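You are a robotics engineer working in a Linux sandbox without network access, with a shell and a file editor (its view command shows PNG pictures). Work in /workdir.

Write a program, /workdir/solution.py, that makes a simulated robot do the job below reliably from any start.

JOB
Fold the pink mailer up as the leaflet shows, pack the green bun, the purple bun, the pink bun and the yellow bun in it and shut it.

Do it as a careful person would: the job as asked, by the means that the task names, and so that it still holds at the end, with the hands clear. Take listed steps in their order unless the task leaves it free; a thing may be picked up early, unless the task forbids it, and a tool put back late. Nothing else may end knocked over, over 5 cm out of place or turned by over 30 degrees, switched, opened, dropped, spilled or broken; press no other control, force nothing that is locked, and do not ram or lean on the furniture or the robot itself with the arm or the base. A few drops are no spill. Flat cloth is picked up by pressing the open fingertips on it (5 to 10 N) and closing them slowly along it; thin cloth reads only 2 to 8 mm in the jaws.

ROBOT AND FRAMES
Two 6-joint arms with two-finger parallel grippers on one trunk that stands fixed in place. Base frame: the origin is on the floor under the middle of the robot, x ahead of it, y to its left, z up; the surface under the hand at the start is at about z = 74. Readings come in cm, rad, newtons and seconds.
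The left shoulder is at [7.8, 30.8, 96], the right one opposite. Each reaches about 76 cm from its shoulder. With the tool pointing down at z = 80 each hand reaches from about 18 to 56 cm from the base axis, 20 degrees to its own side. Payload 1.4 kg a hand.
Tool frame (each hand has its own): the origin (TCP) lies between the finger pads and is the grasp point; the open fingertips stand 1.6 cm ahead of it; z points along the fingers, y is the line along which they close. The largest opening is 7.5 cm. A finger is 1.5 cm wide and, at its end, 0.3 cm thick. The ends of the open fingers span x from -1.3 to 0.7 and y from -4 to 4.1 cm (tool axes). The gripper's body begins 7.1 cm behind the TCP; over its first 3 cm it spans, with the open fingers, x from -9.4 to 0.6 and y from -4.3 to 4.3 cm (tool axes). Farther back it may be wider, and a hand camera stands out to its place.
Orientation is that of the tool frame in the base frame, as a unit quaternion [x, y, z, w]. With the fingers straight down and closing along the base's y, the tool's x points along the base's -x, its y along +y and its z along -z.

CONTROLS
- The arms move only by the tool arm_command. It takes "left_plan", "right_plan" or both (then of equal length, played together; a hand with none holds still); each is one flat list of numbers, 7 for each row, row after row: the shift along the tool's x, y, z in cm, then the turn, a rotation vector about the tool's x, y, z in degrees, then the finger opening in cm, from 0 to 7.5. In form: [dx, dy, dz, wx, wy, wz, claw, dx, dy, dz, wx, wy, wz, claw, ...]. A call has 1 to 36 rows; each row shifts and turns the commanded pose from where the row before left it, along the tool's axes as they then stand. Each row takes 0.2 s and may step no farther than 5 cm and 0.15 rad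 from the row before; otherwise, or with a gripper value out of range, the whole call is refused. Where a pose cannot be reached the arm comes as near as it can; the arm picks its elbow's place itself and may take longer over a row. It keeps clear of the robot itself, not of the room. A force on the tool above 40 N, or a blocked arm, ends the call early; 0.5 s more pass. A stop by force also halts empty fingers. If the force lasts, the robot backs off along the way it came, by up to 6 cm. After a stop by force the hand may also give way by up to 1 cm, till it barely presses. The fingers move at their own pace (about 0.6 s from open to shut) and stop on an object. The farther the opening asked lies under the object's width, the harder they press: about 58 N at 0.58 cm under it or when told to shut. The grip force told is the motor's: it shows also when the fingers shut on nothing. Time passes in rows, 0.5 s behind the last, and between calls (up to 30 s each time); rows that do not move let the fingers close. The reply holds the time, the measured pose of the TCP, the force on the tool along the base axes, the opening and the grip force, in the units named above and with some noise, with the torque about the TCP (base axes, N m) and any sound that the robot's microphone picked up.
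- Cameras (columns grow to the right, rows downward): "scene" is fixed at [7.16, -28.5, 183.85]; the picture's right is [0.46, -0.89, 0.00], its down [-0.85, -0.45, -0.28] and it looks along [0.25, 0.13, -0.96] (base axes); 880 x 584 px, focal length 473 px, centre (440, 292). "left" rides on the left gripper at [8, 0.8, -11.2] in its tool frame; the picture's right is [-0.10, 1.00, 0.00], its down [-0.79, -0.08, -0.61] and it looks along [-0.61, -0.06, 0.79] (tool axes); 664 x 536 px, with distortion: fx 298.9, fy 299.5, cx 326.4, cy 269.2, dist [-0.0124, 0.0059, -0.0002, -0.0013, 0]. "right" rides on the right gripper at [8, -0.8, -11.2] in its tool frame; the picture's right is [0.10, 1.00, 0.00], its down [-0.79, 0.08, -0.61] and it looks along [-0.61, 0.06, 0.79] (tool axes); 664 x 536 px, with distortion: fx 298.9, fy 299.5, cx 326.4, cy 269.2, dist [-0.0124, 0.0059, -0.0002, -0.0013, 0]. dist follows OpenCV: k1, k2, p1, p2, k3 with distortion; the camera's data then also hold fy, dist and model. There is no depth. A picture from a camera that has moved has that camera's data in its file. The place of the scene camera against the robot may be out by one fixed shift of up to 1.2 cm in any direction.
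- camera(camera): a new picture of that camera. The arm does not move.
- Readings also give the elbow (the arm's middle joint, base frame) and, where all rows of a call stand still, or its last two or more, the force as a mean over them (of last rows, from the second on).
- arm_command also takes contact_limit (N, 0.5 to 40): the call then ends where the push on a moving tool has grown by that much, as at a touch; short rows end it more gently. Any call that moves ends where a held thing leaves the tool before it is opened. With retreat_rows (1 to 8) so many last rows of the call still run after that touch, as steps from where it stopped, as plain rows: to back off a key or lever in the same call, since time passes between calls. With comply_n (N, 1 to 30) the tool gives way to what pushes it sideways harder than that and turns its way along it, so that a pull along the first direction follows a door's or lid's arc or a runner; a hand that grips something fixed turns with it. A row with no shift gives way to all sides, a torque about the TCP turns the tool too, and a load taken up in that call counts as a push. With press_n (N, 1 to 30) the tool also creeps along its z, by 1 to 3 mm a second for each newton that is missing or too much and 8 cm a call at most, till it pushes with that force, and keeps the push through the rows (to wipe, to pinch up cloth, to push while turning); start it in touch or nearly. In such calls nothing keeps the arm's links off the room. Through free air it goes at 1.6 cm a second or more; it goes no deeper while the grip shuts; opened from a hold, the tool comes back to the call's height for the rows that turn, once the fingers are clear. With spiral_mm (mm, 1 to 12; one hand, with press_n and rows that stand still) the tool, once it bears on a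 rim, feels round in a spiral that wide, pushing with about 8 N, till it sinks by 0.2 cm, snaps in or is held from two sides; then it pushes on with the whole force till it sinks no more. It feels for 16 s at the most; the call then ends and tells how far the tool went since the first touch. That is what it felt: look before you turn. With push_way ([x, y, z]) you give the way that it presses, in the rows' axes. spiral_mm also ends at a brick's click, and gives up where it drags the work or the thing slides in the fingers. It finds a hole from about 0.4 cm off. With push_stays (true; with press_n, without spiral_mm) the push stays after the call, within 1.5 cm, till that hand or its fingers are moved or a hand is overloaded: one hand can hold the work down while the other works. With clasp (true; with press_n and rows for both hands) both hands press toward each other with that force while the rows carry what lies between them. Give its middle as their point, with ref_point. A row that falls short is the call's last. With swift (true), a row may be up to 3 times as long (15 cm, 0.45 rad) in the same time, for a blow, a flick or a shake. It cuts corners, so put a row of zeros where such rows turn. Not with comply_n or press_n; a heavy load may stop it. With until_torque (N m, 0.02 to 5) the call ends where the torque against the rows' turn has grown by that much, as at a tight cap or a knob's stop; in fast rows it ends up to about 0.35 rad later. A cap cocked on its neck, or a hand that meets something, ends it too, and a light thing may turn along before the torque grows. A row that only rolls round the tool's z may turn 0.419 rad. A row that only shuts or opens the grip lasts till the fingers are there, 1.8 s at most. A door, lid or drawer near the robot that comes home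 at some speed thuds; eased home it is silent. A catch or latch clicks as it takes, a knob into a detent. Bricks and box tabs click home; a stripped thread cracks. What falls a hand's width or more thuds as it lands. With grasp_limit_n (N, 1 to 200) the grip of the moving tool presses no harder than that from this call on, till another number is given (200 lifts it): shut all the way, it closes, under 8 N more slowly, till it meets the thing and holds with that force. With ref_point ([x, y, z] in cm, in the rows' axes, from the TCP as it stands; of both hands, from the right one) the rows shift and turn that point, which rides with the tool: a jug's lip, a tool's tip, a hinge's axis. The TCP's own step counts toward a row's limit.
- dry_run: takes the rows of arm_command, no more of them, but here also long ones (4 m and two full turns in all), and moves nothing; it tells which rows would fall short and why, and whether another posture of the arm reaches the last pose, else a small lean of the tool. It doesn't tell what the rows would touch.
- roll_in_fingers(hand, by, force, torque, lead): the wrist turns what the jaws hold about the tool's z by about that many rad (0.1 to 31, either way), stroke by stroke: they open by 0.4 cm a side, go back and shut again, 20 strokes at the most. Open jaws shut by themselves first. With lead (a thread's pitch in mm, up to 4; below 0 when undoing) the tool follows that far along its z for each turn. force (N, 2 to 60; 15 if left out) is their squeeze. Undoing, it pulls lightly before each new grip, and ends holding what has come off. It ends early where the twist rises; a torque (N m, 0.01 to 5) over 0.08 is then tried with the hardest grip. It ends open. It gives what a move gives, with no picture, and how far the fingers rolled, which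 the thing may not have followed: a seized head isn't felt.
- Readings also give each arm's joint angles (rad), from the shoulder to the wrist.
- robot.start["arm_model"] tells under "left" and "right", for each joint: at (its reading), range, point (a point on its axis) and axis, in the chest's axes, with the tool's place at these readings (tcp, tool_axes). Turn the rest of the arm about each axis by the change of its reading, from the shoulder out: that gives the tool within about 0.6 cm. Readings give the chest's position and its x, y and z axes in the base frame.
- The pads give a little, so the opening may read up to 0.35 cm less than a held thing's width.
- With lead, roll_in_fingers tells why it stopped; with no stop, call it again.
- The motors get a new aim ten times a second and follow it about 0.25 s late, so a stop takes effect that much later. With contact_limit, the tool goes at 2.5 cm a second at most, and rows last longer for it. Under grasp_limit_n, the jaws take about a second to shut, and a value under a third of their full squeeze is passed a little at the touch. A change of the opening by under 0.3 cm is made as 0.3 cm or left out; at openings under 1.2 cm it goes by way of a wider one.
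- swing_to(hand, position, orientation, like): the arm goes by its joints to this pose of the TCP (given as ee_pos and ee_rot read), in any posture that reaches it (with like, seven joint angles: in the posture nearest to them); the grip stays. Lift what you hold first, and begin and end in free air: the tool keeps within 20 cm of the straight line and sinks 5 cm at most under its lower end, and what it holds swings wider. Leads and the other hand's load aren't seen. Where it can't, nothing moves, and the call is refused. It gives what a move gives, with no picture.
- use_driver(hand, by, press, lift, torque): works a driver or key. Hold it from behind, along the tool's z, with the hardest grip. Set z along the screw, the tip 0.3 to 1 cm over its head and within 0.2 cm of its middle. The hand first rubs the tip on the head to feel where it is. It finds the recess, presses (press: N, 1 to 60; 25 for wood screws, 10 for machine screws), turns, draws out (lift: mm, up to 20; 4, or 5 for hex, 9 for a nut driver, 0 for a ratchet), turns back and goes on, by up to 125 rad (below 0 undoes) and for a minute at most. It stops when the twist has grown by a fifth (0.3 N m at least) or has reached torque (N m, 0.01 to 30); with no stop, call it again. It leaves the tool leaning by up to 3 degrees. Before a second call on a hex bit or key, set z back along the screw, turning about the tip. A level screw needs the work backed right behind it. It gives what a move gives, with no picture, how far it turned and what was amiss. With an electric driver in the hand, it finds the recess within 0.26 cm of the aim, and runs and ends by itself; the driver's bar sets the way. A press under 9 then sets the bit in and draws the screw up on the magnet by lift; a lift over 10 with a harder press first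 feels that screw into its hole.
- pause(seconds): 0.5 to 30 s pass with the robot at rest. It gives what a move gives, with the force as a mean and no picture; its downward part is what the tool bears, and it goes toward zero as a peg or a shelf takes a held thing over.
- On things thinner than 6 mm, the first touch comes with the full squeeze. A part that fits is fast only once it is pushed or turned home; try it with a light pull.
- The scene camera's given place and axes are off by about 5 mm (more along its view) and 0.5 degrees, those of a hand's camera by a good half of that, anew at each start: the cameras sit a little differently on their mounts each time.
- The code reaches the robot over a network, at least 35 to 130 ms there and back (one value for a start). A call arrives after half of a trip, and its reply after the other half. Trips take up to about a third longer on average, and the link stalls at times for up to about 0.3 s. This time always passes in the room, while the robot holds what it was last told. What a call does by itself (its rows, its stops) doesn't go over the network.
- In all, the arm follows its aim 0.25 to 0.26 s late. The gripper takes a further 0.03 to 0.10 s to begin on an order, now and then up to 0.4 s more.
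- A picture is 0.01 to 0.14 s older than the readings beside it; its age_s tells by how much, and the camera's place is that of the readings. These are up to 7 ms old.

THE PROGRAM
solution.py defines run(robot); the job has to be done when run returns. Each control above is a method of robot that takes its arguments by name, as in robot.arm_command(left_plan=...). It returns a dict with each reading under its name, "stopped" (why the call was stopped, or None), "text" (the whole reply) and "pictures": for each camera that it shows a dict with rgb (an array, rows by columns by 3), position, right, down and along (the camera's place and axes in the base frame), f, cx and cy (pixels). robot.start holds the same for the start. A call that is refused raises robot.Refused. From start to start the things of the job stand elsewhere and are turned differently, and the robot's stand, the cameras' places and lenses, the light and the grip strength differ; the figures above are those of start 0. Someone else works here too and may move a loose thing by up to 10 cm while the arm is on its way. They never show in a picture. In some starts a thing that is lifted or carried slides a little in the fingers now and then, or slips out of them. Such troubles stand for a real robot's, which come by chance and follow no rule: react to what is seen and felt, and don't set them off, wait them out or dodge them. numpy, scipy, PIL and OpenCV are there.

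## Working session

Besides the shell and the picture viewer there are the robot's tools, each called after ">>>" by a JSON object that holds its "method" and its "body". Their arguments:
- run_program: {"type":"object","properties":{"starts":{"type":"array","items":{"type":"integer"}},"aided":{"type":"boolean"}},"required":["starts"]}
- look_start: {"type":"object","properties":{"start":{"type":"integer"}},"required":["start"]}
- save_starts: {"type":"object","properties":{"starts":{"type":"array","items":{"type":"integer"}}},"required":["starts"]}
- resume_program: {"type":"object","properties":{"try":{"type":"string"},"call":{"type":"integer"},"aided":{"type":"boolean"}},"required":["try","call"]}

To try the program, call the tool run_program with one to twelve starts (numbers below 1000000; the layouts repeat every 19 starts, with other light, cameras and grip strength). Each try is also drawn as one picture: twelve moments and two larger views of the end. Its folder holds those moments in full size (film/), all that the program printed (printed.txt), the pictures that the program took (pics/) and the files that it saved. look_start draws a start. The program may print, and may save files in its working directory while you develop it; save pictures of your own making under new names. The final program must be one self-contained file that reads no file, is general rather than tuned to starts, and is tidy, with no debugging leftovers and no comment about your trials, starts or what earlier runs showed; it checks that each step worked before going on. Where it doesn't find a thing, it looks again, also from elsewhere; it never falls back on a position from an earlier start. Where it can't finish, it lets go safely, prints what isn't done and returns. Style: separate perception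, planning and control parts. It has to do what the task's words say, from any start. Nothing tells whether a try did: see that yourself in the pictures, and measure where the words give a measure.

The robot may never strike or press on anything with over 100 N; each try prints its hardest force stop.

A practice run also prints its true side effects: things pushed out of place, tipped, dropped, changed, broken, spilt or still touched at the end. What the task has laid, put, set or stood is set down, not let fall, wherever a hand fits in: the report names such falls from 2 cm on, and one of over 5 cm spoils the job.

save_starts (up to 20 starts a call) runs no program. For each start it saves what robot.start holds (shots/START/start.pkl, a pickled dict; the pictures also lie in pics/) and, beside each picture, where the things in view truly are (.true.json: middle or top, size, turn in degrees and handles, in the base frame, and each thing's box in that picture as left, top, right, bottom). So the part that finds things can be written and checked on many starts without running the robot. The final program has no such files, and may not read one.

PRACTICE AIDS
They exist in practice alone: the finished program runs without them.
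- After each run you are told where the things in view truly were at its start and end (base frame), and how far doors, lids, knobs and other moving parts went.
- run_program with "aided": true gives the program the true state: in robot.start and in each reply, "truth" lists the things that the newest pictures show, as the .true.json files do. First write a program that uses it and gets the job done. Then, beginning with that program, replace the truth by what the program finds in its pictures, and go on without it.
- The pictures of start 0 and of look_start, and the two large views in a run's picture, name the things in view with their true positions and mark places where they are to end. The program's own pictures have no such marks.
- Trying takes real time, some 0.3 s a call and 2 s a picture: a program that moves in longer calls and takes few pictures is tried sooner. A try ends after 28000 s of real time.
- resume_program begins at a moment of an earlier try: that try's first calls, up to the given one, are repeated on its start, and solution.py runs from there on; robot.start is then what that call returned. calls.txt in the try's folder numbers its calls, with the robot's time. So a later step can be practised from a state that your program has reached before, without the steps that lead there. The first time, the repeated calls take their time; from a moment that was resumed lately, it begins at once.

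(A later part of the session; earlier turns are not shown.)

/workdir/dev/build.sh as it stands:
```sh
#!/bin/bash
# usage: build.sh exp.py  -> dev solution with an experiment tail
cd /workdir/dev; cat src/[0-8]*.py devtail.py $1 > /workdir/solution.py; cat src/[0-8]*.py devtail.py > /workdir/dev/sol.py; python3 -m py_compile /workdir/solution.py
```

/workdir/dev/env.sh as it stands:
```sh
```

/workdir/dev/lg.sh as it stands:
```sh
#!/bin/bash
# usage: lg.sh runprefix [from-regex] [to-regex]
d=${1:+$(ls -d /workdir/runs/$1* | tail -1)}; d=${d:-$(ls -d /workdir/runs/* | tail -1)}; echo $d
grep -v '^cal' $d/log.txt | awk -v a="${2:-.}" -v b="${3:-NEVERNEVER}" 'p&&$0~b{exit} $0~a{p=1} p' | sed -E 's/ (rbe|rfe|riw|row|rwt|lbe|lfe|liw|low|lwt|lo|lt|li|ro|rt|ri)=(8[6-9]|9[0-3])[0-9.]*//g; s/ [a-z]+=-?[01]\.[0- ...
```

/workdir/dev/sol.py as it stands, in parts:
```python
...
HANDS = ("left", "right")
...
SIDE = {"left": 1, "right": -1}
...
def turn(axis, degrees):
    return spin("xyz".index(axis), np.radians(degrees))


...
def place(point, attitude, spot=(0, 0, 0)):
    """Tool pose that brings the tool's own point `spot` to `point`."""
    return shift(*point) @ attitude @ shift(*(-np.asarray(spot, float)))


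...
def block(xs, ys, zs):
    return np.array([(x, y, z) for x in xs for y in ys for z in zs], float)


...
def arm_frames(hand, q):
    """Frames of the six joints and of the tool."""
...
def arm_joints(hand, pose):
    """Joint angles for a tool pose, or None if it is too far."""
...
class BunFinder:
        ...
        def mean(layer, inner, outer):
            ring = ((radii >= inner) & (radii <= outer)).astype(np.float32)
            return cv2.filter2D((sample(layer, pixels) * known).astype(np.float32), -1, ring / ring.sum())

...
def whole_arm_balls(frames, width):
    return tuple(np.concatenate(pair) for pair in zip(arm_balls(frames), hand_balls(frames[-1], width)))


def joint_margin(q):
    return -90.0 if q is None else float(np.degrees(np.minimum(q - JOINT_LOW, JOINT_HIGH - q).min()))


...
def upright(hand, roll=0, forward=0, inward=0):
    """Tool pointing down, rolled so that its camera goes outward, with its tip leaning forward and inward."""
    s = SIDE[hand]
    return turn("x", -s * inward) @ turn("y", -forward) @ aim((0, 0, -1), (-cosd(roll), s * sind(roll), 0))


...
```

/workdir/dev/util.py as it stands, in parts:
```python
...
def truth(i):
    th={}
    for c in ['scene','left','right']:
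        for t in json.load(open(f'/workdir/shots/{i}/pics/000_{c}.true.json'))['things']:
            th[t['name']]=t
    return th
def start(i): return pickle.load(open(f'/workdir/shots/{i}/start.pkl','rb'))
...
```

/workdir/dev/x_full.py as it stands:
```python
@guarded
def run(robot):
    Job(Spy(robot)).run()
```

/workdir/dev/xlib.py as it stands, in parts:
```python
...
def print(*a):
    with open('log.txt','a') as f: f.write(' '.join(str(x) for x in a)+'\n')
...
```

```bash
cd /workdir/dev; cat src/30_vision.py src/32_track.py
```

```text
# ======================================================================== perception

class View:
    """A picture with its lens, its pose and its colours as log ratios, which shade leaves alone."""

    def __init__(self, name, picture):
        self.name = name
        self.rgb = np.asarray(picture["rgb"])[..., :3]
        self.size = self.rgb.shape[:2]
        self.f = float(picture["f"])
        self.lens = np.array([[self.f, 0, picture["cx"]], [0, picture.get("fy", self.f), picture["cy"]], [0, 0, 1.0]])
        self.dist = np.array(picture.get("dist", np.zeros(5)), float)
        u, _, v = np.linalg.svd(np.stack([picture["right"], picture["down"], picture["along"]], 1))
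        self.told = shift(*picture["position"])
        self.told[:3, :3] = u @ v
        self.pose = self.told
        logs = np.log(cv2.GaussianBlur(self.rgb.astype(np.float32), (0, 0), 0.8) + 6)
        self.red, self.blue, self.light = logs[..., 0] - logs[..., 1], logs[..., 2] - logs[..., 1], logs.mean(2)
        self.read = self.card = self.pink = self.wood = self.dull = self.paper = None

    def rays(self, pixels):
        flat = cv2.undistortPoints(np.asarray(pixels, float).reshape(-1, 1, 2), self.lens, self.dist)[:, 0]
        return np.c_[flat, np.ones(len(flat))]

    def project(self, points, pose=None):
        """Pixels and depths of points given in the base frame."""
        local = apply(inverse(self.pose if pose is None else pose), points)
        depth = np.maximum(local[..., 2], 1e-3)
        x, y = np.clip(local[..., 0] / depth, -3, 3), np.clip(local[..., 1] / depth, -3, 3)
        k1, k2, p1, p2, k3 = self.dist
        r2 = x * x + y * y
        gain = 1 + r2 * (k1 + r2 * (k2 + r2 * k3))
        x, y = x * gain + 2 * p1 * x * y + p2 * (r2 + 2 * x * x), y * gain + p1 * (r2 + 2 * y * y) + 2 * p2 * x * y
        return np.stack([self.lens[0, 0] * x + self.lens[0, 2], self.lens[1, 1] * y + self.lens[1, 2]], -1), local[..., 2]

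    def holds(self, pixels, border=4):
        return ((pixels > border) & (pixels < np.array(self.size[::-1]) - 1 - border)).all(-1)

    def card_colour(self):
        """The card's colour in this picture, or None if there is next to none of it."""
        pink = (self.red > 0.16) & (self.red < 0.6) & (self.blue > -0.19) & (self.light > np.log(70))
        if pink.sum() < 1500:
            return None
        return [float(np.median(layer[pink])) for layer in (self.red, self.blue, self.light)]

    def classify(self, card):
        """Mark card, table top and the dull grey of the robot, given the card's colour."""
        self.card = card
        red, blue, light = self.red - card[0], self.blue - card[1], self.light - card[2]
        pink = np.exp(-(np.maximum(np.maximum(-red, red - 0.15), 0) / 0.13) ** 4 - (blue / 0.17) ** 4)
        self.pink = (pink * np.clip((light + 1.2) / 0.3, 0, 1)).astype(np.float32)
        self.wood = ((blue < -0.22) & (red > -0.25)).astype(np.float32)
        self.dull = ((red < -0.15) & (blue > -0.22) & (light < -0.45)).astype(np.float32)
        self.paper = ((red < -0.17) & (blue > -0.22) & (light > -0.1)).astype(np.float32)

    def card_mask(self):
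        colour = self.card_colour()
        if colour is None:
            return np.zeros(self.size, np.uint8)
        mask = (np.hypot(self.red - colour[0], self.blue - colour[1]) < 0.14) & (self.light > colour[2] - 0.75)
        return cv2.morphologyEx(mask.astype(np.uint8), cv2.MORPH_OPEN, np.ones((3, 3)))


def sample(layer, pixels):
    return map_coordinates(layer, [pixels[..., 1], pixels[..., 0]], order=1, mode="nearest")


def meet_level(camera, rays, height):
    """Where rays of a camera meet a level plane, and their depths."""
    way = rays @ camera[:3, :3].T
    depth = (height - camera[2, 3]) / np.minimum(way[:, 2], -0.05)
    return camera[:3, 3] + way * depth[:, None], depth


def card_border(view):
    """Points on the border of the card's pink face, but for where the grey hand hides it."""
    colour, mask = view.card_colour(), view.card_mask()
    _, labels, stats, _ = cv2.connectedComponentsWithStats(mask)
    mask = np.isin(labels, 1 + np.flatnonzero(stats[1:, cv2.CC_STAT_AREA] > 1000)).astype(np.uint8)
    rims = [c[:, 0] for c in cv2.findContours(mask, cv2.RETR_LIST, cv2.CHAIN_APPROX_NONE)[0] if len(c) > 12]
    if not rims:
        return np.zeros((0, 2))
    points = np.vstack(rims).astype(float)
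    points = points[view.holds(points)]
    down, across = np.gradient(cv2.GaussianBlur(mask.astype(np.float32), (0, 0), 1.5))
    outward = -np.c_[sample(across, points), sample(down, points)]
    outward /= np.linalg.norm(outward, axis=1)[:, None] + 1e-9
    steps = np.arange(-3, 3.01, 0.25)
    bright = cv2.GaussianBlur(view.rgb[..., 0].astype(np.float32) + view.rgb[..., 2], (0, 0), 0.7)
    profile = sample(bright, points[:, None] + steps[:, None] * outward[:, None])
    fall = np.maximum(profile[:, :-2] - profile[:, 2:], 0) ** 3 + 1e-6
    points = points + outward * ((fall * steps[1:-1]).sum(1) / fall.sum(1))[:, None]
    beyond = points + 5 * outward
    grey = (sample(view.red, beyond) < colour[0] - 0.15) & (sample(view.light, beyond) < colour[2] - 0.45)
    return points[~grey & (profile[:, 2] > 1.15 * profile[:, -3])]


def search_blank(views):
    """Rough place of the flat blank from one or more pictures, and the share of it that is seen."""
    cell = 0.5
    xs, ys = np.arange(-15, 100, cell), np.arange(-85, 85, cell)
    ground = np.stack(np.meshgrid(xs, ys, [TABLE + CARD], indexing="ij"), -1)[:, :, 0]
    votes = np.zeros(ground.shape[:2], np.float32)
    for view in views:
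        colour = view.card_colour()
        if colour is not None:
            wood = (view.blue < colour[1] - 0.2) & (view.red > 0.08)
            pixels, depth = view.project(ground)
            votes += sample(view.card_mask().astype(np.float32) - wood, pixels) * (view.holds(pixels) & (depth > 1))
    reach = np.arange(-32, 32.01, cell)
    patch = np.stack(np.meshgrid(reach, reach, [0], indexing="ij"), -1)[:, :, 0]
    best = (0.0, None)
    for yaw in range(-90, 91, 2):
        distance = BLANK.distance(apply(turn("z", -yaw), patch))
        stencil = ((distance < 0) * 1.0 - ((distance > 0) & (distance < 3))).astype(np.float32)
        score = cv2.matchTemplate(np.clip(votes, -1, 1), stencil, cv2.TM_CCORR) / np.abs(stencil).sum()
        i, j = np.unravel_index(score.argmax(), score.shape)
        if score[i, j] > best[0]:
            best = (float(score[i, j]), on_table(xs[i] + 32, ys[j] + 32, yaw))
    return best[1], best[0]


def fit_camera_to_blank(view, blank, rough):
    """The camera pose that puts the card's border on the flat blank's outline.

    Returns the pose, its covariance and the share of the border that fits.
    """
    border = card_border(view)
    if len(border) < 150:
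        return view.pose, None, 0.0
    rays = view.rays(border[::max(1, len(border) // 700)])
    first = inverse(blank) @ view.pose

    def miss(camera):
        points, depth = meet_level(camera, rays, CARD)
        return BLANK.distance(points) * view.f / depth

    def refine(camera):
        x = np.zeros(6)
        for scale, stiffness in ((8, 4), (3, 1.5), (1.2, 0.3), (0.6, 0.1)):
            fit = least_squares(lambda y: np.r_[miss(camera @ twist(y)), y * stiffness], x, loss="cauchy",
                                f_scale=scale, ftol=1e-4, max_nfev=25)
            x = fit.x
        camera = camera @ twist(x)
        return float(np.mean(np.abs(miss(camera)) < 1.0)), camera, fit.jac

    guesses = [first]
    if rough:
        steps = np.arange(-8, 8.1, 2)
        tried = [first @ twist((0, 0, 0, a, b, c)) for a in steps for b in steps for c in steps[1:-1:2]]
        tried.sort(key=lambda camera: np.minimum(np.abs(miss(camera)), 12).mean())
        guesses += tried[:4]
    share, camera, slope = max((refine(g) for g in guesses), key=lambda found: found[0])
    return blank @ camera, 4.0 * np.linalg.inv(slope.T @ slope + 1e-6 * np.eye(6)), share


FINGERTIPS = np.array([(0.66, -3.86, TIP), (0.66, 3.86, TIP)])


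def find_fingertips(views, mount):
    """Image-plane places of the ends of both open fingers, seen against the card or the table."""
    coloured = np.max([cv2.GaussianBlur(v.rgb[..., 0].astype(np.float32), (0, 0), 0.6) / np.exp(v.card_colour()[2])
                       for v in views], axis=0)
    found = []
    for u, v in np.round(views[0].project(FINGERTIPS, mount)[0]).astype(int):
        patch = cv2.resize(coloured[v - 25:v + 30, u - 30:u + 30], None, fx=4, fy=4, interpolation=cv2.INTER_LINEAR)
        dark = patch < np.percentile(patch, 3) + 0.5 * (np.percentile(patch, 60) - np.percentile(patch, 3))
        _, labels, stats, _ = cv2.connectedComponentsWithStats(dark.astype(np.uint8))
        rows, columns = np.nonzero(labels == 1 + stats[1:, cv2.CC_STAT_AREA].argmax())
        if rows.min() < 8 or rows.max() < patch.shape[0] - 2:
            return None
        end = rows < rows.min() + 12
        found.append((u - 30 + (columns[end].mean() - 1.5) / 4, v - 25 + (rows.min() - 2) / 4))
    return views[0].rays(found)[:, :2]


def _rims():
    """Points on the rims of all panels: panel, point, outward way, the panel beyond it or -1 at a cut edge."""
    names, rows = list(SHAPES), []
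    for index, polygon in enumerate(SHAPES.values()):
        turning = np.sign(cv2.contourArea(polygon.astype(np.float32), oriented=True))
        for point, way in zip(*along_rim(polygon, 0.6)):
            out = turning * np.array([way[1], -way[0]])
            beyond = [i for i, name in enumerate(names) if i != index and
                      cv2.pointPolygonTest(SHAPES[name].astype(np.float32), tuple(point + 0.14 * out), False) > 0]
            rows.append((index, *point, *out, beyond[0] if beyond else -1))
    rows = np.array(rows)
    return rows[:, 0].astype(int), rows[:, 1:3], rows[:, 3:5], rows[:, 5].astype(int)


RIM_PANEL, RIM_POINT, RIM_OUT, RIM_BEYOND = _rims()
FACES = [ConvexHull(polygon).equations for polygon in SHAPES.values()]


class Outline:
    """The edges of the modelled mailer that a camera should see, and how they look in its picture."""

    def __init__(self, view, mailer, only=SHAPES):
        self.view = view
        frames, eye = mailer.frames(), view.pose[:3, 3]
        eyes = np.einsum("kji,kj->ki", frames[:, :3, :3], eye - frames[:, :3, 3])
        above = eyes[:, 2] > CARD / 2
        cut = RIM_BEYOND < 0
        toward = eyes[RIM_PANEL] - np.c_[RIM_POINT, np.full(len(cut), CARD / 2)]
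        side_shows = cut & (np.einsum("ij,ij->i", toward[:, :2], RIM_OUT) > 0.3 * np.linalg.norm(toward, axis=1))
        tucked = [name for name in mailer.locked() if name.endswith("ear")]
        wanted = np.isin(RIM_PANEL, [list(SHAPES).index(name) for name in only if name not in tucked])
        near = np.flatnonzero(wanted & (cut | (above[RIM_PANEL] != above[RIM_BEYOND])))
        far = np.flatnonzero(wanted & side_shows)
        rim, is_far = np.r_[near, far], np.r_[np.zeros(len(near), bool), np.ones(len(far), bool)]
        self.panel = RIM_PANEL[rim]
        up = np.where(above[self.panel] != is_far, 1.0, -1.0)
        self.flat = np.c_[RIM_POINT[rim], CARD / 2 * (1 + up)]
        out = np.c_[RIM_OUT[rim], np.zeros(len(rim))]
        points = self.points(frames)
        self.pixels, depth = view.project(points)
        way = view.project(self.points(frames, np.cross(out, (0, 0, 0.05))))[0] - self.pixels
        self.length = np.minimum(np.linalg.norm(way, axis=1) / 0.05 * depth / view.f, 1.0)
        self.normal = way[:, ::-1] * (1, -1) / (np.linalg.norm(way, axis=1)[:, None] + 1e-9)
        darker = np.where(side_shows[rim, None], np.outer(-up, (0, 0, 1)), out)
        darker = view.project(self.points(frames, 0.05 * darker))[0] - self.pixels
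        self.normal *= np.sign(np.einsum("ij,ij->i", darker, self.normal))[:, None]
        self.scale = view.f / np.maximum(depth, 1)
        keep = view.holds(self.pixels, 6) & (depth > 4) & (self.length > 0.25) & ~self._hidden(frames, eyes, points)
        on_card = self._crossings(frames, eyes, points + 0.15 * up[:, None] * frames[self.panel, :3, 2])[0]
        keep &= ~is_far | on_card.any(0)
        for name in ("panel", "flat", "pixels", "normal", "length", "scale"):
            setattr(self, name, getattr(self, name)[keep])

    def points(self, frames, offset=0.0):
        return np.einsum("nij,nj->ni", frames[self.panel, :3, :3], self.flat + offset) + frames[self.panel, :3, 3]

    def _crossings(self, frames, eyes, points):
        """For each panel and point: does the line of sight meet the panel, and how far before the point."""
        meets, before = [], []
        for frame, eye, face in zip(frames, eyes, FACES):
            way = apply(inverse(frame), points) - eye
            share = (CARD / 2 - eye[2]) / np.where(np.abs(way[:, 2]) < 1e-6, 1e-6, way[:, 2])
            hit = eye[:2] + way[:, :2] * share[:, None]
            meets.append(((hit @ face[:, :2].T + face[:, 2]).max(1) < 0) & (share > 0))
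            before.append((1 - share) * np.linalg.norm(way, axis=1))
        return np.array(meets) & (np.arange(len(frames))[:, None] != self.panel), np.array(before)

    def _hidden(self, frames, eyes, points):
        meets, before = self._crossings(frames, eyes, points)
        return (meets & (before > 0.35)).any(0)

    def strengths(self, reach):
        """Offsets along each edge's normal (pixels), and how much each looks like the card's border."""
        steps = np.arange(-reach - 3, reach + 8.1, 1.0)
        pixels = self.pixels[:, None] + steps[:, None] * self.normal[:, None]
        light, pink, dull = (sample(layer, pixels) for layer in (self.view.light, self.view.pink, self.view.dull))

        def at(layer, offset):
            return layer[:, 3 + offset:layer.shape[1] - 8 + offset]

        fall = at(light, -1) - at(light, 1)
        change = np.maximum(fall, -0.5 * fall) + 0.12 * (at(pink, -1) - at(pink, 1))
        change = np.where(self.view.holds(at(pixels, 0), 2), change, 0)
        padded = np.pad(change, ((0, 0), (1, 1)), mode="edge")
        peak = (change >= padded[:, :-2]) & (change >= padded[:, 2:])
        bend = np.minimum(padded[:, :-2] - 2 * change + padded[:, 2:], -1e-6)
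        offsets = at(steps[None], 0) + np.clip(0.5 * (padded[:, :-2] - padded[:, 2:]) / bend, -0.5, 0.5)
        robot = np.minimum(at(dull, 4), at(dull, 8))
        return offsets, peak * np.clip((change - 0.04) / 0.16, 0, 1) * at(pink, -3) * (1 - robot)

    def covered(self):
        """Edge points before which there is neither card nor table."""
        inside = self.pixels - 3 * self.normal
        return sample(self.view.pink, inside) + sample(self.view.wood, inside) < 0.3

    def support(self, slack=0.12):
        """How well the picture bears out each edge point, from 0 to 1."""
        spread = np.hypot(0.9, slack * self.scale)[:, None]
        offsets, strength = self.strengths(int(2.5 * spread.max(initial=1)) + 1)
        return (strength * np.exp(-0.5 * (offsets / spread) ** 2)).max(1, initial=0)


def silhouette_score(views, mailer):
    """Card less table inside the mailer's silhouette, in square cm."""
    score = 0.0
    corners = [apply(mailer.frame(name), np.c_[polygon, np.full(len(polygon), CARD / 2)]) for name, polygon in SHAPES.items()]
    for view in views:
        pixels, depth = view.project(np.vstack(corners))
        mask = np.zeros(view.votes.shape, np.uint8)
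        for polygon in np.split(np.round((pixels - 1.5) * 4).astype(np.int32), np.cumsum([len(c) for c in corners[:-1]])):
            cv2.fillPoly(mask, [polygon], 1, shift=4)
        score += float((view.votes * mask).sum()) * (4 * np.linalg.norm(view.pose[:3, 3] - view.centre) / view.f) ** 2
    return score


def search_mailer(views, mailer):
    """The place on the table, within a hand's width or two, at which the silhouette fits best."""
    for view in views:
        view.votes = cv2.resize(view.pink - view.wood, None, fx=0.25, fy=0.25, interpolation=cv2.INTER_AREA)
        view.centre = mailer.pose[:3, 3]
    for step in (6, 4, 3, 2, 1.2, 0.7, 0.4):
        tried = [mailer.moved(mailer.pose @ shift(step * i, step * j, 0) @ turn("z", 2.5 * step * k))
                 for i in (0, -1, 1) for j in (0, -1, 1) for k in (0, -1, 1)]
        mailer = max(tried, key=lambda m: silhouette_score(views, m))
    return mailer


def scan_of(name, low, high, step=3.0):
    """The angles to try for one crease."""
    return [{name: float(angle)} for angle in np.arange(low, high + 0.1, step)]


def scan_of_end(side):
    """The states in which an end may rest after it has been rolled over more or less."""
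    rolls = ((0, 0), (20, 5), (45, 10), (50, 35), (45, 60), (36, 73))
    states = [(outer, *roll) for outer in range(30, 70, 6) for roll in rolls] + [(89, 90, 90)]
    return [dict(zip((side + " outer", side + " top", side + " inner"), state)) for state in states]


def best_of_scan(views, mailer, scan):
    """The mailer in that state of the scan which the pictures bear out best."""
    carried = [name for name in SHAPES if set(scan[0]) & set(lineage(name))]

    def score(state):
        outlines = [Outline(view, state, carried) for view in views]
        return sum(((o.support(0.18) - 0.3) * o.length)[~o.covered()].sum() for o in outlines)

    return max(map(mailer.folded, scan), key=score)


class Fit:
    """The mailer's model pulled onto the edges in some pictures.

    Unknowns: the mailer's place on the table, its creases, and a small error of each camera's pose.
    """
    CAMERA_SPREAD = np.array([0.12, 0.12, 0.12, 0.3, 0.3, 0.3])

    def __init__(self, views, mailer, spreads, place_spread=(0.7, 0.7, 2.0), reaches=(0.9, 0.6, 0.35, 0.2, 0.12, 0.1)):
        self.views, self.first, self.names = views, mailer, list(spreads)
        self.told = [view.pose for view in views]
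        spread = np.concatenate([place_spread, list(spreads.values())] + [self.CAMERA_SPREAD] * len(views))
        x = np.zeros(len(spread))
        for reach in reaches:
            slope, miss = self._linearise(x, spread, reach)
            normal = slope.T @ slope + np.eye(len(x))
            x = x + spread * np.linalg.solve(normal, slope.T @ miss - x / spread)
        self.mailer, cameras = self._model(x)
        doubt = spread * np.sqrt(np.diag(np.linalg.inv(normal)))
        self.place_doubt, self.doubt = doubt[:3], dict(zip(self.names, doubt[3:]))
        self.camera_errors = x[3 + len(self.names):].reshape(-1, 6)
        support, panels = [], []
        for view, camera, told in zip(views, cameras, self.told):
            view.pose = camera
            outline = Outline(view, self.mailer)
            support.append(outline.support()[~outline.covered()])
            panels.append(outline.panel[~outline.covered()])
            view.pose = told
        self.cameras, self.support, self.panels = cameras, np.concatenate(support), np.concatenate(panels)

    def share(self, names=SHAPES):
        """The share of these panels' visible edges that was found, and the length of those edges (cm)."""
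        chosen = self.support[np.isin(self.panels, [list(SHAPES).index(n) for n in names])]
        return (float(chosen.mean()) if len(chosen) else 0.0), 0.6 * len(chosen)

    def _model(self, x):
        angles = {name: self.first.angles[name] + change for name, change in zip(self.names, x[3:])}
        mailer = self.first.folded(angles).moved(self.first.pose @ shift(x[0], x[1], 0) @ turn("z", x[2]))
        return mailer, [told @ twist(e) for told, e in zip(self.told, x[3 + len(self.names):].reshape(-1, 6))]

    def _linearise(self, x, spread, reach):
        mailer, cameras = self._model(x)
        nudged = [self._model(x + 0.01 * spread * e) for e in np.eye(len(x))]
        nudged = [(m.frames(), c) for m, c in nudged]
        slopes, misses = [], []
        for i, view in enumerate(self.views):
            view.pose = cameras[i]
            outline = Outline(view, mailer)
            view.pose = self.told[i]
            width = np.hypot(1.0, reach * outline.scale)[:, None]
            offsets, strength = outline.strengths(int(min(2.5 * width.max(initial=1), 45)) + 1)
            weights = strength * np.exp(-0.5 * (offsets / width) ** 2)
            total = weights.sum(1) + 1e-9
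            miss = (weights * offsets).sum(1) / total
            scatter = (weights * (offsets - miss[:, None]) ** 2).sum(1) / total
            trust = np.sqrt(outline.length * total / (total + 0.3) / (1 + (0.08 * outline.scale) ** 2 + 2 * scatter)) / 1.5
            moved = np.array([view.project(outline.points(frames), c[i])[0] - outline.pixels for frames, c in nudged])
            slopes.append(np.einsum("knj,nj->nk", moved, outline.normal) / 0.01 * trust[:, None])
            misses.append(miss * trust)
        return np.vstack(slopes), np.concatenate(misses)
```

```bash
cd /workdir/dev; . ./env.sh; ls /workdir/runs | tail -12; ./lg.sh 069_start5 | head -30; ls /workdir/runs/069_start5/pics | head -20; cat util.py; cat mont.py
```

```text
067_start10
067_start13
067_start8
068_start10
069_start0
069_start1
069_start2
069_start3
069_start4
069_start5
069_start6
069_start8
/workdir/runs/069_start5
## find the mailer 0
survey 65.38 0.08 21.3 (0.14317778630913328, 69.6) leaflet [[ 68.62 -20.23  74.26]
 [ 72.28  21.61  74.26]] edge 22.50
  !! call 24 ['left hand out of reach, approached as far as the arm can: row 9 (row 9: joint 4 at its end (1 is at the shoulder); short by 4.2 cm and 0.122 rad)']
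XX Setback('the left hand fell short') prepare:2374 calibrate:1664 play:1540
## find the mailer 1
  !! call 25 ['left hand out of reach, approached as far as the arm can: row 1 (row 1: joint 4 at its end (1 is at the shoulder); short by 4.3 cm and 0.105 rad)']
XX Setback('the left hand fell short') prepare:2373 survey:1625 play:1540
## find the mailer 2
  !! call 26 ['left hand out of reach, approached as far as the arm can: row 1 (row 1: joint 4 at its end (1 is at the shoulder); short by 4.4 cm and 0.105 rad)']
XX Setback('the left hand fell short') prepare:2373 survey:1625 play:1540
## find the mailer 3
  !! call 27 ['left hand out of reach, approached as far as the arm can: row 1 (row 1: joint 4 at its end (1 is at the shoulder); short by 4.3 cm and 0.105 rad)']
XX Setback('the left hand fell short') prepare:2373 survey:1625 play:1540
no way left -12.71 {'table': 16.15, 'stand': 10.29, 'hand': 3.0, 'arm': 30.441893597550067, 'other arm': 49.97284298593075} {'table': 16.14, 'stand': 13.22, 'hand': 3.0, 'arm': 29.375944263713475, 'ot
000_left.json
000_left.png
000_right.json
000_right.png
000_scene.json
000_scene.png
002_scene.json
002_scene.png
004_left.json
004_left.png
005_right.json
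005_right.png
008_left.json
008_left.png
009_right.json
009_right.png
011_left.json
011_left.png
012_right.json
012_right.png
import json, pickle, numpy as np, cv2
np.set_printoptions(precision=2,suppress=True,linewidth=200)
def truth(i):
    th={}
    for c in ['scene','left','right']:
        for t in json.load(open(f'/workdir/shots/{i}/pics/000_{c}.true.json'))['things']:
            th[t['name']]=t
    return th
def start(i): return pickle.load(open(f'/workdir/shots/{i}/start.pkl','rb'))
def loadpic(path):
    d=json.load(open(path[:-4]+'.json'))
    for k in ['position','right','down','along']: d[k]=np.array(d[k],float)
    d['rgb']=cv2.imread(path)[:,:,::-1].copy()
    return d
def project(p,P):
    P=np.asarray(P,float); d=P-p['position']
    z=d@p['along']; x=d@p['right']/z; y=d@p['down']/z
    if 'dist' in p:
        k1,k2,p1,p2,k3=p['dist']; r2=x*x+y*y; g=1+k1*r2+k2*r2*r2+k3*r2**3
        x,y=x*g+2*p1*x*y+p2*(r2+2*x*x), y*g+p1*(r2+2*y*y)+2*p2*x*y
    return np.stack([p['cx']+p['f']*x,p['cy']+p.get('fy',p['f'])*y],-1)
def rz(a): return np.array([[np.cos(a),-np.sin(a),0],[np.sin(a),np.cos(a),0],[0,0,1]])
import sys, cv2, numpy as np
# usage: mont.py out cols scale files...
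out,cols,sc=sys.argv[1],int(sys.argv[2]),float(sys.argv[3]); fs=sys.argv[4:]
ims=[]
for f in fs:
    crop=None
    if ':' in f: f,c=f.split(':'); crop=list(map(int,c.split(',')))
    im=cv2.imread(f)
    if crop: im=im[crop[1]:crop[3],crop[0]:crop[2]]
    im=cv2.resize(im,None,fx=sc,fy=sc,interpolation=cv2.INTER_AREA if sc<1 else cv2.INTER_CUBIC)
    im=(255*(im/255.)**0.75).astype(np.uint8)
    cv2.putText(im,f.split('/')[-1][:-4],(3,14),0,0.5,(0,255,255),1); ims.append(im)
h=max(i.shape[0] for i in ims); w=max(i.shape[1] for i in ims)
W=np.zeros((h*((len(ims)+cols-1)//cols),w*cols,3),np.uint8)
for k,i in enumerate(ims): W[(k//cols)*h:(k//cols)*h+i.shape[0],(k%cols)*w:(k%cols)*w+i.shape[1]]=i
cv2.imwrite('/workdir/pics/'+out+'.png',W)
```

```bash
cd /workdir/dev; . ./env.sh; R=/workdir/runs/069_start5/pics; python3 mont.py m 2 0.8 $R/000_scene.png $R/002_scene.png $R/000_left.png $R/000_right.png
```

```text
(no output)
```

View /workdir/pics/m.png

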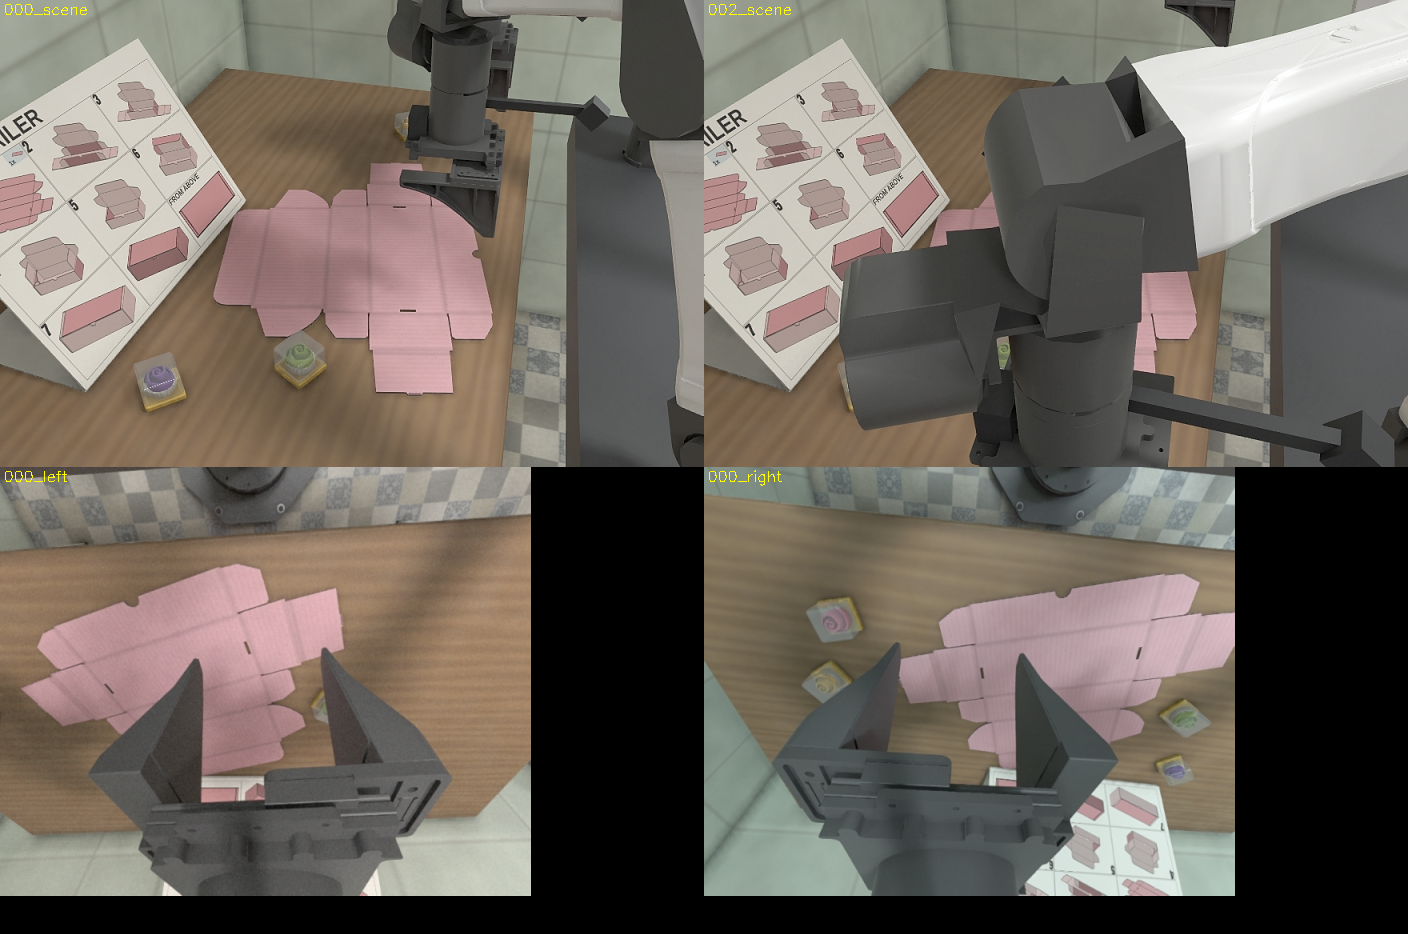

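```bash
cd /workdir/dev; . ./env.sh; python3 -c "
from util import *
for i in range(19):
    s=start(i); p=s['pictures']['scene']; t=truth(i); m=t['pink mailer']
    print(i, np.array(p['position']), np.array(p['along']), p['f'], p['rgb'].shape, m['centre'], m['yaw'], np.array(s['left_ee_pos']), np.array(s['right_ee_pos']))
"; cat fake.py
```

```text
0 [  7.16 -28.5  183.85] [ 0.25  0.13 -0.96] 473.1 (584, 880, 3) [30.4, -4.3, 74.1] -99.0 [28.7  42.52 95.03] [ 34.1  -19.97  95.22]
1 [ 30.92 -75.57 157.01] [ 0.01  0.62 -0.79] 778.6 (584, 880, 3) [39.0, -9.2, 74.1] -79.0 [32.02  9.75 97.39] [ 33.92 -20.17  97.48]
2 [-14.61 -23.24 212.3 ] [ 0.39  0.08 -0.92] 802.3 (584, 880, 3) [31.2, -12.6, 74.1] -102.0 [30.43 38.48 94.95] [ 29.09 -26.67 101.4 ]
3 [  8.49  64.36 187.68] [ 0.2  -0.57 -0.8 ] 802.3 (584, 880, 3) [30.4, -7.5, 74.1] -120.0 [26.79  5.27 95.2 ] [ 33.08 -21.46  95.21]
4 [ 16.09  74.37 139.54] [ 0.16 -0.73 -0.67] 743.1 (584, 880, 3) [24.9, 6.2, 74.1] -104.0 [ 25.33  10.14 101.44] [ 30.67 -13.26  97.8 ]
5 [ 28.24  62.53 136.77] [ 0.2  -0.77 -0.61] 802.3 (584, 880, 3) [39.1, -12.3, 74.1] -76.0 [27.35  1.05 95.2 ] [ 28.16 -27.7   95.15]
6 [ 19.02  -3.01 178.35] [ 0.06 -0.01 -1.  ] 485.8 (584, 880, 3) [31.1, 8.2, 74.1] -118.0 [36.54 20.2  95.19] [32.22 -8.74 95.22]
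7 [ 18.45  56.21 158.32] [ 0.26 -0.65 -0.71] 658.4 (584, 880, 3) [38.2, -9.4, 74.1] -112.0 [28.7  42.85 95.21] [ 28.85 -16.77 101.88]
8 [-34.91 139.99 225.35] [ 0.35 -0.7  -0.63] 802.3 (584, 880, 3) [36.2, -21.6, 74.1] -92.0 [27.38 -1.05 95.19] [ 27.55 -28.29 101.92]
9 [ 11.44  58.24 148.32] [ 0.38 -0.61 -0.69] 582.2 (584, 880, 3) [34.2, 0.5, 74.1] -108.0 [ 25.92   8.6  101.81] [ 31.36 -54.35  95.28]
10 [ 26.87  58.95 158.7 ] [ 0.24 -0.57 -0.79] 582.1 (584, 880, 3) [41.0, 1.7, 74.1] -106.0 [31.14 12.03 99.38] [31.98 -9.66 97.76]
11 [ 10.91 -25.4  172.15] [ 0.18  0.16 -0.97] 501.6 (584, 880, 3) [27.1, -10.7, 74.1] -86.0 [27.48  0.33 95.19] [ 29.46 -26.31  98.02]
12 [-37.   137.36 230.57] [ 0.34 -0.67 -0.66] 802.3 (584, 880, 3) [29.2, -5.6, 74.1] -63.0 [ 26.47   6.68 101.27] [ 38.19 -28.35  95.18]
13 [ 22.13 -65.   141.95] [ 0.24  0.68 -0.69] 787.0 (584, 880, 3) [31.5, 1.4, 74.1] -74.0 [30.67 13.08 98.83] [32.24 -9.29 95.19]
14 [ 14.99  22.24 175.18] [ 0.32 -0.35 -0.88] 802.3 (584, 880, 3) [38.9, -10.8, 74.1] -105.0 [29.14 41.53 98.45] [ 36.94 -30.05  95.2 ]
15 [ 21.7   66.41 145.41] [ 0.25 -0.69 -0.68] 577.7 (584, 880, 3) [28.3, -6.1, 74.1] -77.0 [26.64  5.78 99.76] [ 31.79 -23.39 101.59]
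16 [ 26.83  77.46 137.15] [ 0.13 -0.76 -0.63] 683.2 (584, 880, 3) [36.0, 8.3, 74.1] -73.0 [28.89 16.73 99.65] [26.83 -5.23 95.2 ]
17 [-22.69 100.71 208.13] [ 0.36 -0.56 -0.75] 802.3 (584, 880, 3) [38.4, 9.4, 74.1] -114.0 [ 30.12  25.69 101.17] [27.22 -2.21 95.23]
18 [-52.24 103.88 194.26] [ 0.55 -0.57 -0.61] 802.3 (584, 880, 3) [36.3, 8.7, 74.1] -82.0 [33.47 20.91 95.17] [ 35.5  -48.33  95.18]
"""Ideal kinematic stand-in for the robot: finds planning failures without the simulator."""
import sys, pickle, types, traceback
import sol
from sol import *
import util
LAY=pickle.load(open('/workdir/dev/layouts.pkl','rb'))
LOG=[]
def fnote(*a): LOG.append(' '.join('%.2f'%x if isinstance(x,float) else str(x) for x in a))
sol.note=fnote; sol.show=lambda *a,**k:None; sol.save=lambda job,name:fnote('==',name,'t %.0f'%job.rig.robot.t); sol.report=lambda *a:None; sol.buntruth=lambda *a:None
class Fake:
    Refused=RuntimeError
    def __init__(s,i):
        s.start=util.start(i%19); s.st=dict(s.start); s.t=0; s.n=0; s.pose={}
        for h in HANDS:
            p=shift(*s.st[h+'_ee_pos']); p[:3,:3]=Rotation.from_quat(s.st[h+'_ee_rot']).as_matrix(); s.pose[h]=p
    def arm_command(s,**k):
        for h in HANDS:
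            if h+'_plan' not in k: continue
            R=np.reshape(k[h+'_plan'],(-1,7)); worst=99
            for r in R:
                if np.linalg.norm(r[:3])>5 or (np.linalg.norm(r[3:6])>8.59) or not 0<=r[6]<=7.5: fnote('!! bad row',r)
                s.pose[h]=s.pose[h]@twist(r); worst=min(worst,joint_margin(arm_joints(h,s.pose[h])))
            if worst<2: fnote('!! joint margin',h,worst,[f.name for f in traceback.extract_stack()[-7:-2]])
            s.st[h+'_ee_pos']=s.pose[h][:3,3]; s.st[h+'_ee_rot']=Rotation.from_matrix(s.pose[h][:3,:3]).as_quat(); s.st[h+'_width']=max(R[-1,6],{3.0:4.8,35:0.85}.get(k.get('grasp_limit_n'),0.2) if 'grasp_limit_n' in k or R[-1,6]>0 or s.st[h+'_width']!=4.8 else 4.8)
        s.t+=0.2*len(R)+0.6; s.n+=1; s.st['stopped']=None; s.st['text']='heard: click'; return dict(s.st)
    def pause(s,seconds): s.t+=seconds; return dict(s.st)
def make(i,buns=True):
    job=Job(Fake(i)); box,leaf,edge=LAY[i%19]
    for c in job.rig.cal.values(): c.x[:]=0
    job.mailer=Mailer(box if np.ndim(box)==2 else on_table(*box)); job.world.leaflet=leaflet_dots(leaf); job.world.table_edge=edge
    if buns:
        for n,t in util.truth(i%19).items():
            if n.endswith(' bun') and 'goal' not in n: job.world.buns[n.split()[0]]=on_table(t['centre'][0],t['centre'][1],t['yaw'])
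    job.rig.play({h: job.rig.rows(h, parked(h), 7.5, step=4) for h in HANDS})
    return job
def fobserve(self,cameras,scans=(),**k):
    for sc in scans:
        n=list(sc[0])[0]
        if n.endswith('back ear') and sc[-1][n]<40: self.mailer=self.mailer.folded({n:13})
    self.rig.robot.pics=getattr(self.rig.robot,'pics',0)+len(cameras)
Hands.observe=fobserve
Packer.sight_bun=lambda s,h,c,w:None
Rig.look=lambda s,c:None
Rig.touch_down=lambda s,h,p:(s.move(h,p),0.0)[1]
def attempt(i,f,buns=False,verbose=False):
    LOG.clear(); t=time.time(); job=make(i,buns)
    try: f(job); res='ok'
    except Exception as e: res='FAIL '+repr(e)+' '+' '.join(x.name for x in traceback.extract_tb(e.__traceback__)[2:]); 
    low=[]; last=None
    for l in LOG:
        if l.startswith('##'): last=l
        if l.startswith(('!!','no way','XX')) or (l.startswith(('stand','best pose','scoop')) and float(l.split()[-1])<0.3) or (l.startswith(('pick','siding')) and float(l.split()[2])<0.2):
            low+=[(last+' ' if last else '')+l]; last=None
    print(i,res,'t %.0f calls %d cpu %.0f'%(job.rig.robot.t,job.rig.robot.n,time.time()-t))
    for l in (LOG if verbose else low): print('    ',l[:230])
    return job

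if __name__=='__main__':
    Job.TRIES=1
    for i in sys.argv[1:]:
        attempt(int(i.rstrip('v')),lambda job:job.run(1),True,i.endswith('v')); sys.stdout.flush()
```

```bash
cd /workdir/dev; . ./env.sh; ./build.sh x_full.py; cat > /tmp/occ.py <<'E'
from sol import *
import util
P=block(np.arange(24,62,4),np.arange(-34,35,4),[74])
def hidden(h,pose,eye):
    q=arm_joints(h,pose)
    c,r=whole_arm_balls(arm_frames(h,q),7.5)
    way=P-eye; L=np.linalg.norm(way,axis=1); way=way/L[:,None]
    along=(c-eye)@way.T
    d2=((c-eye)**2).sum(1)[:,None]-along**2
    return (d2<(r[:,None]+1)**2).any(0).mean(), joint_margin(q)
C=[(27,42),(20,52),(12,58),(2,58),(27,18),(24,6),(42,50),(45,35)]
for i in range(19):
    eye=np.array(util.start(i)['pictures']['scene']['position'])
    out=[]
    for h in HANDS:
        s=SIDE[h]
        out.append(' '.join('%.2f'%hidden(h,place((x,y*s,99),turn('z',0*np.degrees(np.arctan2((y-30)*s,x-6)))@upright(h)),eye)[0] for x,y in C))
    print(i,eye,' | '.join(out))
print([round(hidden('left',place((x,y,99),upright('left')),eye)[1]) for x,y in C])
E
python3 /tmp/occ.py
```

```text
0 [  7.16 -28.5  183.85] 0.00 0.00 0.00 0.00 0.11 0.29 0.00 0.00 | 0.02 0.00 0.00 0.00 0.32 0.34 0.01 0.14
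1 [ 30.92 -75.57 157.01] 0.00 0.00 0.00 0.00 0.00 0.02 0.00 0.00 | 0.59 0.07 0.00 0.00 0.28 0.11 0.63 0.63
2 [-14.61 -23.24 212.3 ] 0.00 0.00 0.00 0.00 0.17 0.34 0.00 0.00 | 0.03 0.02 0.01 0.01 0.32 0.41 0.01 0.11
3 [  8.49  64.36 187.68] 0.36 0.12 0.01 0.00 0.42 0.30 0.26 0.34 | 0.00 0.00 0.00 0.00 0.01 0.14 0.00 0.00
4 [ 16.09  74.37 139.54] 0.64 0.97 0.34 0.00 0.27 0.07 0.63 0.35 | 0.00 0.00 0.00 0.00 0.00 0.00 0.00 0.00
5 [ 28.24  62.53 136.77] 0.97 0.21 0.00 0.00 0.31 0.09 0.84 0.45 | 0.00 0.00 0.00 0.00 0.00 0.00 0.00 0.00
6 [ 19.02  -3.01 178.35] 0.00 0.00 0.00 0.00 0.24 0.31 0.00 0.00 | 0.00 0.00 0.00 0.00 0.27 0.29 0.00 0.00
7 [ 18.45  56.21 158.32] 0.51 0.08 0.00 0.00 0.52 0.24 0.35 0.50 | 0.00 0.00 0.00 0.00 0.00 0.10 0.00 0.00
8 [-34.91 139.99 225.35] 0.64 0.68 0.51 0.32 0.45 0.28 0.36 0.34 | 0.00 0.00 0.00 0.00 0.00 0.05 0.00 0.00
9 [ 11.44  58.24 148.32] 0.89 0.67 0.12 0.00 0.49 0.22 0.46 0.57 | 0.00 0.00 0.00 0.00 0.00 0.04 0.00 0.00
10 [ 26.87  58.95 158.7 ] 0.39 0.02 0.00 0.00 0.45 0.19 0.35 0.57 | 0.00 0.00 0.00 0.00 0.00 0.07 0.00 0.00
11 [ 10.91 -25.4  172.15] 0.00 0.00 0.00 0.00 0.09 0.31 0.00 0.00 | 0.00 0.00 0.00 0.00 0.37 0.39 0.01 0.11
12 [-37.   137.36 230.57] 0.63 0.64 0.43 0.31 0.45 0.31 0.33 0.31 | 0.00 0.00 0.00 0.00 0.00 0.06 0.00 0.00
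13 [ 22.13 -65.   141.95] 0.00 0.00 0.00 0.00 0.00 0.01 0.00 0.00 | 0.90 0.52 0.00 0.00 0.34 0.12 0.84 0.55
14 [ 14.99  22.24 175.18] 0.00 0.00 0.00 0.00 0.33 0.33 0.00 0.09 | 0.00 0.00 0.00 0.00 0.11 0.30 0.00 0.00
15 [ 21.7   66.41 145.41] 0.92 0.40 0.00 0.00 0.34 0.14 0.77 0.58 | 0.00 0.00 0.00 0.00 0.00 0.01 0.00 0.00
16 [ 26.83  77.46 137.15] 0.77 0.52 0.00 0.00 0.21 0.03 0.59 0.30 | 0.00 0.00 0.00 0.00 0.00 0.00 0.00 0.00
17 [-22.69 100.71 208.13] 0.61 0.53 0.37 0.23 0.51 0.34 0.32 0.31 | 0.00 0.00 0.00 0.00 0.00 0.09 0.00 0.00
18 [-52.24 103.88 194.26] 0.48 0.54 0.57 0.71 0.44 0.35 0.25 0.24 | 0.00 0.00 0.00 0.00 0.00 0.06 0.00 0.00
[10, 10, 10, 10, 10, 9, -10, -5]
```

```bash
cd /workdir/dev; . ./env.sh; W=260 ./lg.sh 069_start1 '## raise the front' | head -50; grep '^x ' /workdir/runs/069_start1/log.txt
```

```text
/workdir/runs/069_start1
## raise the front and back walls 0
scoop left 1.20
t96 #81 hold 0.09 r p 7.9 -7.0 2.0 e 0.01 -0.05 0.68 F -0 -0 11 | (39.0 -9.2 11) 
t98 #83 see l 40.15 -10.06 10.8 moved [ 0.18 -0.01  0.15] share 0.89/73  | (39.0 -9.2 11) 
t100 #84 table 0.00 l p 7.8 15.7 2.0 e -0.09 0.07 0.50 F 1 0 11 | (39.0 -9.2 11) 
t104 #85 poked l p 7.6 13.9 4.5 e -0.28 1.58 -0.68 F 0 5 1 | (39.0 -9.2 11) lbe=30.7
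t105 #87 see l 40.20 -9.99 10.7 moved [ 0.06  0.06 -0.09] share 0.89/75 lbe=9 | (39.0 -9.2 11) lbe=9.6
t111 #90 pinch 0.20 l p 8.2 14.6 2.8 e -0.14 -0.06 0.18 F -0 1 1 | (39.0 -9.3 11) lbe=47.5
stand [34 -4  0] [34. -4.  0.] 1.24
t117 #93 led w 0.20 l p 8.4 14.5 2.8 e 0.04 -0.14 0.15 F 1 0 1 | (33.0 4.2 1) lbe=46.9
t121 #94 led w 0.22 l p 3.8 14.9 3.7 e -0.66 -0.27 0.06 F -0 1 2 | (32.8 3.7 3 tilt1) bw=68.3 lbe=31.9
t129 #96 led w 0.20 l p 6.4 15.1 3.9 e 0.01 -0.00 0.22 F -1 -1 0 | (33.6 4.2 3) bw=40.6 lbe=33.2
stand [35 -6  8] [35. -6.  8.] 1.50
t131 #97 led w 0.20 l p 6.3 15.1 3.9 e -0.12 -0.04 0.18 F -2 -0 0 | (33.9 6.2 -7) bw=40.3 lbe=34.0
t133 #98 led w 0.20 l p 4.9 14.9 3.9 e -0.27 -0.17 0.14 F 1 3 2 | (33.7 6.0 -5) bw=58.0 lbe=32.8
t137 #100 see r 34.77 5.05 -6.2 moved [ 0.   -0.93  1.7 ] share 0.70/130 b=61 lbe=34 | (33.7 6.0 -5) lbe=32.7
t140 #102 pinch 0.22 r p 7.3 -16.1 4.0 e -0.07 -0.09 0.17 F -0 -1 1 | (33.7 6.1 -6) lbe=33.1
t145 #105 led w 0.22 r p 6.1 -15.9 4.3 e -0.24 0.14 0.22 F 2 0 2 | (33.3 6.4 -5 tilt1) bw=72.8 l=-2.0
stand [37  0  0] [37.  0.  0.] 1.50
t148 #106 led w 0.22 r p 5.9 -15.8 4.6 e -0.49 0.15 0.27 F -3 0 1 | (36.0 1.9 -3 tilt2) bw=70.3 fw=2.0 l=-2.0 rbe=-4.7 rlw=-3.8
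t152 #107 led w 0.22 r p 2.2 -15.0 3.9 e -0.17 0.86 0.66 F 0 3 6 | (34.9 2.3 3 tilt5) bw=135.7 fw=4.3 rbe=-10.7 rlw=-4.7 row=2.4
t152 #108 peak r p 2.2 -15.0 3.9 e -0.17 0.86 0.66 F 0 3 6 | (34.9 2.3 3 tilt5) bw=136.1 fw=4.3 rbe=-10.8 rlw=-4.8 row=2.4
t164 #110 led w 0.20 r p 6.1 -15.9 4.4 e 0.04 0.05 0.12 F -0 -0 3 | (35.8 1.6 0) bw=78.1
== checkpoint back call 110 t 164.50 (35.8 1.6 0) bw=78.1
stand [ 36  -8 -22] [ 37.  -8. -22.] 0.65
t167 #111 led w 0.20 r p 5.9 -15.8 4.4 e -0.14 0.19 -0.04 F 1 -0 -1 | (36.7 -6.3 -24) bw=77.7 rbe=-2.7
t169 #112 led w 0.20 r p 8.4 -15.8 3.2 e 0.21 0.19 0.12 F 0 -0 0 | (37.2 -6.3 -22 tilt25) bw=70.4
t174 #115 see ls 37.58 -6.99 -23.2 moved [ 0.38  1.02 -1.23] share 0.76/271 b=25 b=68 lbe=23 | (37.2 -6.3 -22 tilt25)
  !! call 116 ['left hand out of reach, approached as far as the arm can: row 2 (row 2: joint 6 at its end (1 is at the shoulder); short by 0.5 cm and 0.017 rad)']
XX Setback('the left hand fell short') raise_walls:1966 take_front_wall:1951 take:1773 move:1561 play:1540
## raise the front and back walls 1
  !! call 117 ['left hand out of reach, approached as far as the arm can: row 3 (row 3: joint 6 at its end (1 is at the shoulder); short by 1.1 cm and 0.0 rad)']
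XX Setback('the left hand fell short') recover:2410 hands_off:2406 let_go:1786 play:1540
## raise the front and back walls 2
  !! call 118 ['left hand out of reach, approached as far as the arm can: row 3 (row 3: joint 6 at its end (1 is at the shoulder); short by 1.2 cm and 0.0 rad)']
XX Setback('the left hand fell short') recover:2410 hands_off:2406 let_go:1786 play:1540
## raise the front and back walls 3
  !! call 119 ['left hand out of reach, approached as far as the arm can: row 3 (row 3: joint 6 at its end (1 is at the shoulder); short by 1.1 cm and 0.0 rad)']
XX Setback('the left hand fell short') recover:2410 hands_off:2406 let_go:1786 play:1540
  !! call 120 ['left hand out of reach, approached as far as the arm can: row 3 (row 3: joint 6 at its end (1 is at the shoulder); short by 1.0 cm and 0.0 rad)']
x [ 0.44  0.02 -0.21 -0.42  1.05  2.05  1.12 -0.52 -0.18  0.29 -0.53 -0.44 -0.08  0.08  0.29  0.18 -0.15 -0.13  0.48  0.65]
x [-0.51 -0.15  0.29 -0.61 -1.21 -0.35  0.53 -0.69  0.15 -0.23 -0.22 -0.51 -0.36 -0.26 -0.23 -0.03  0.06  0.16  0.62  0.53]
```

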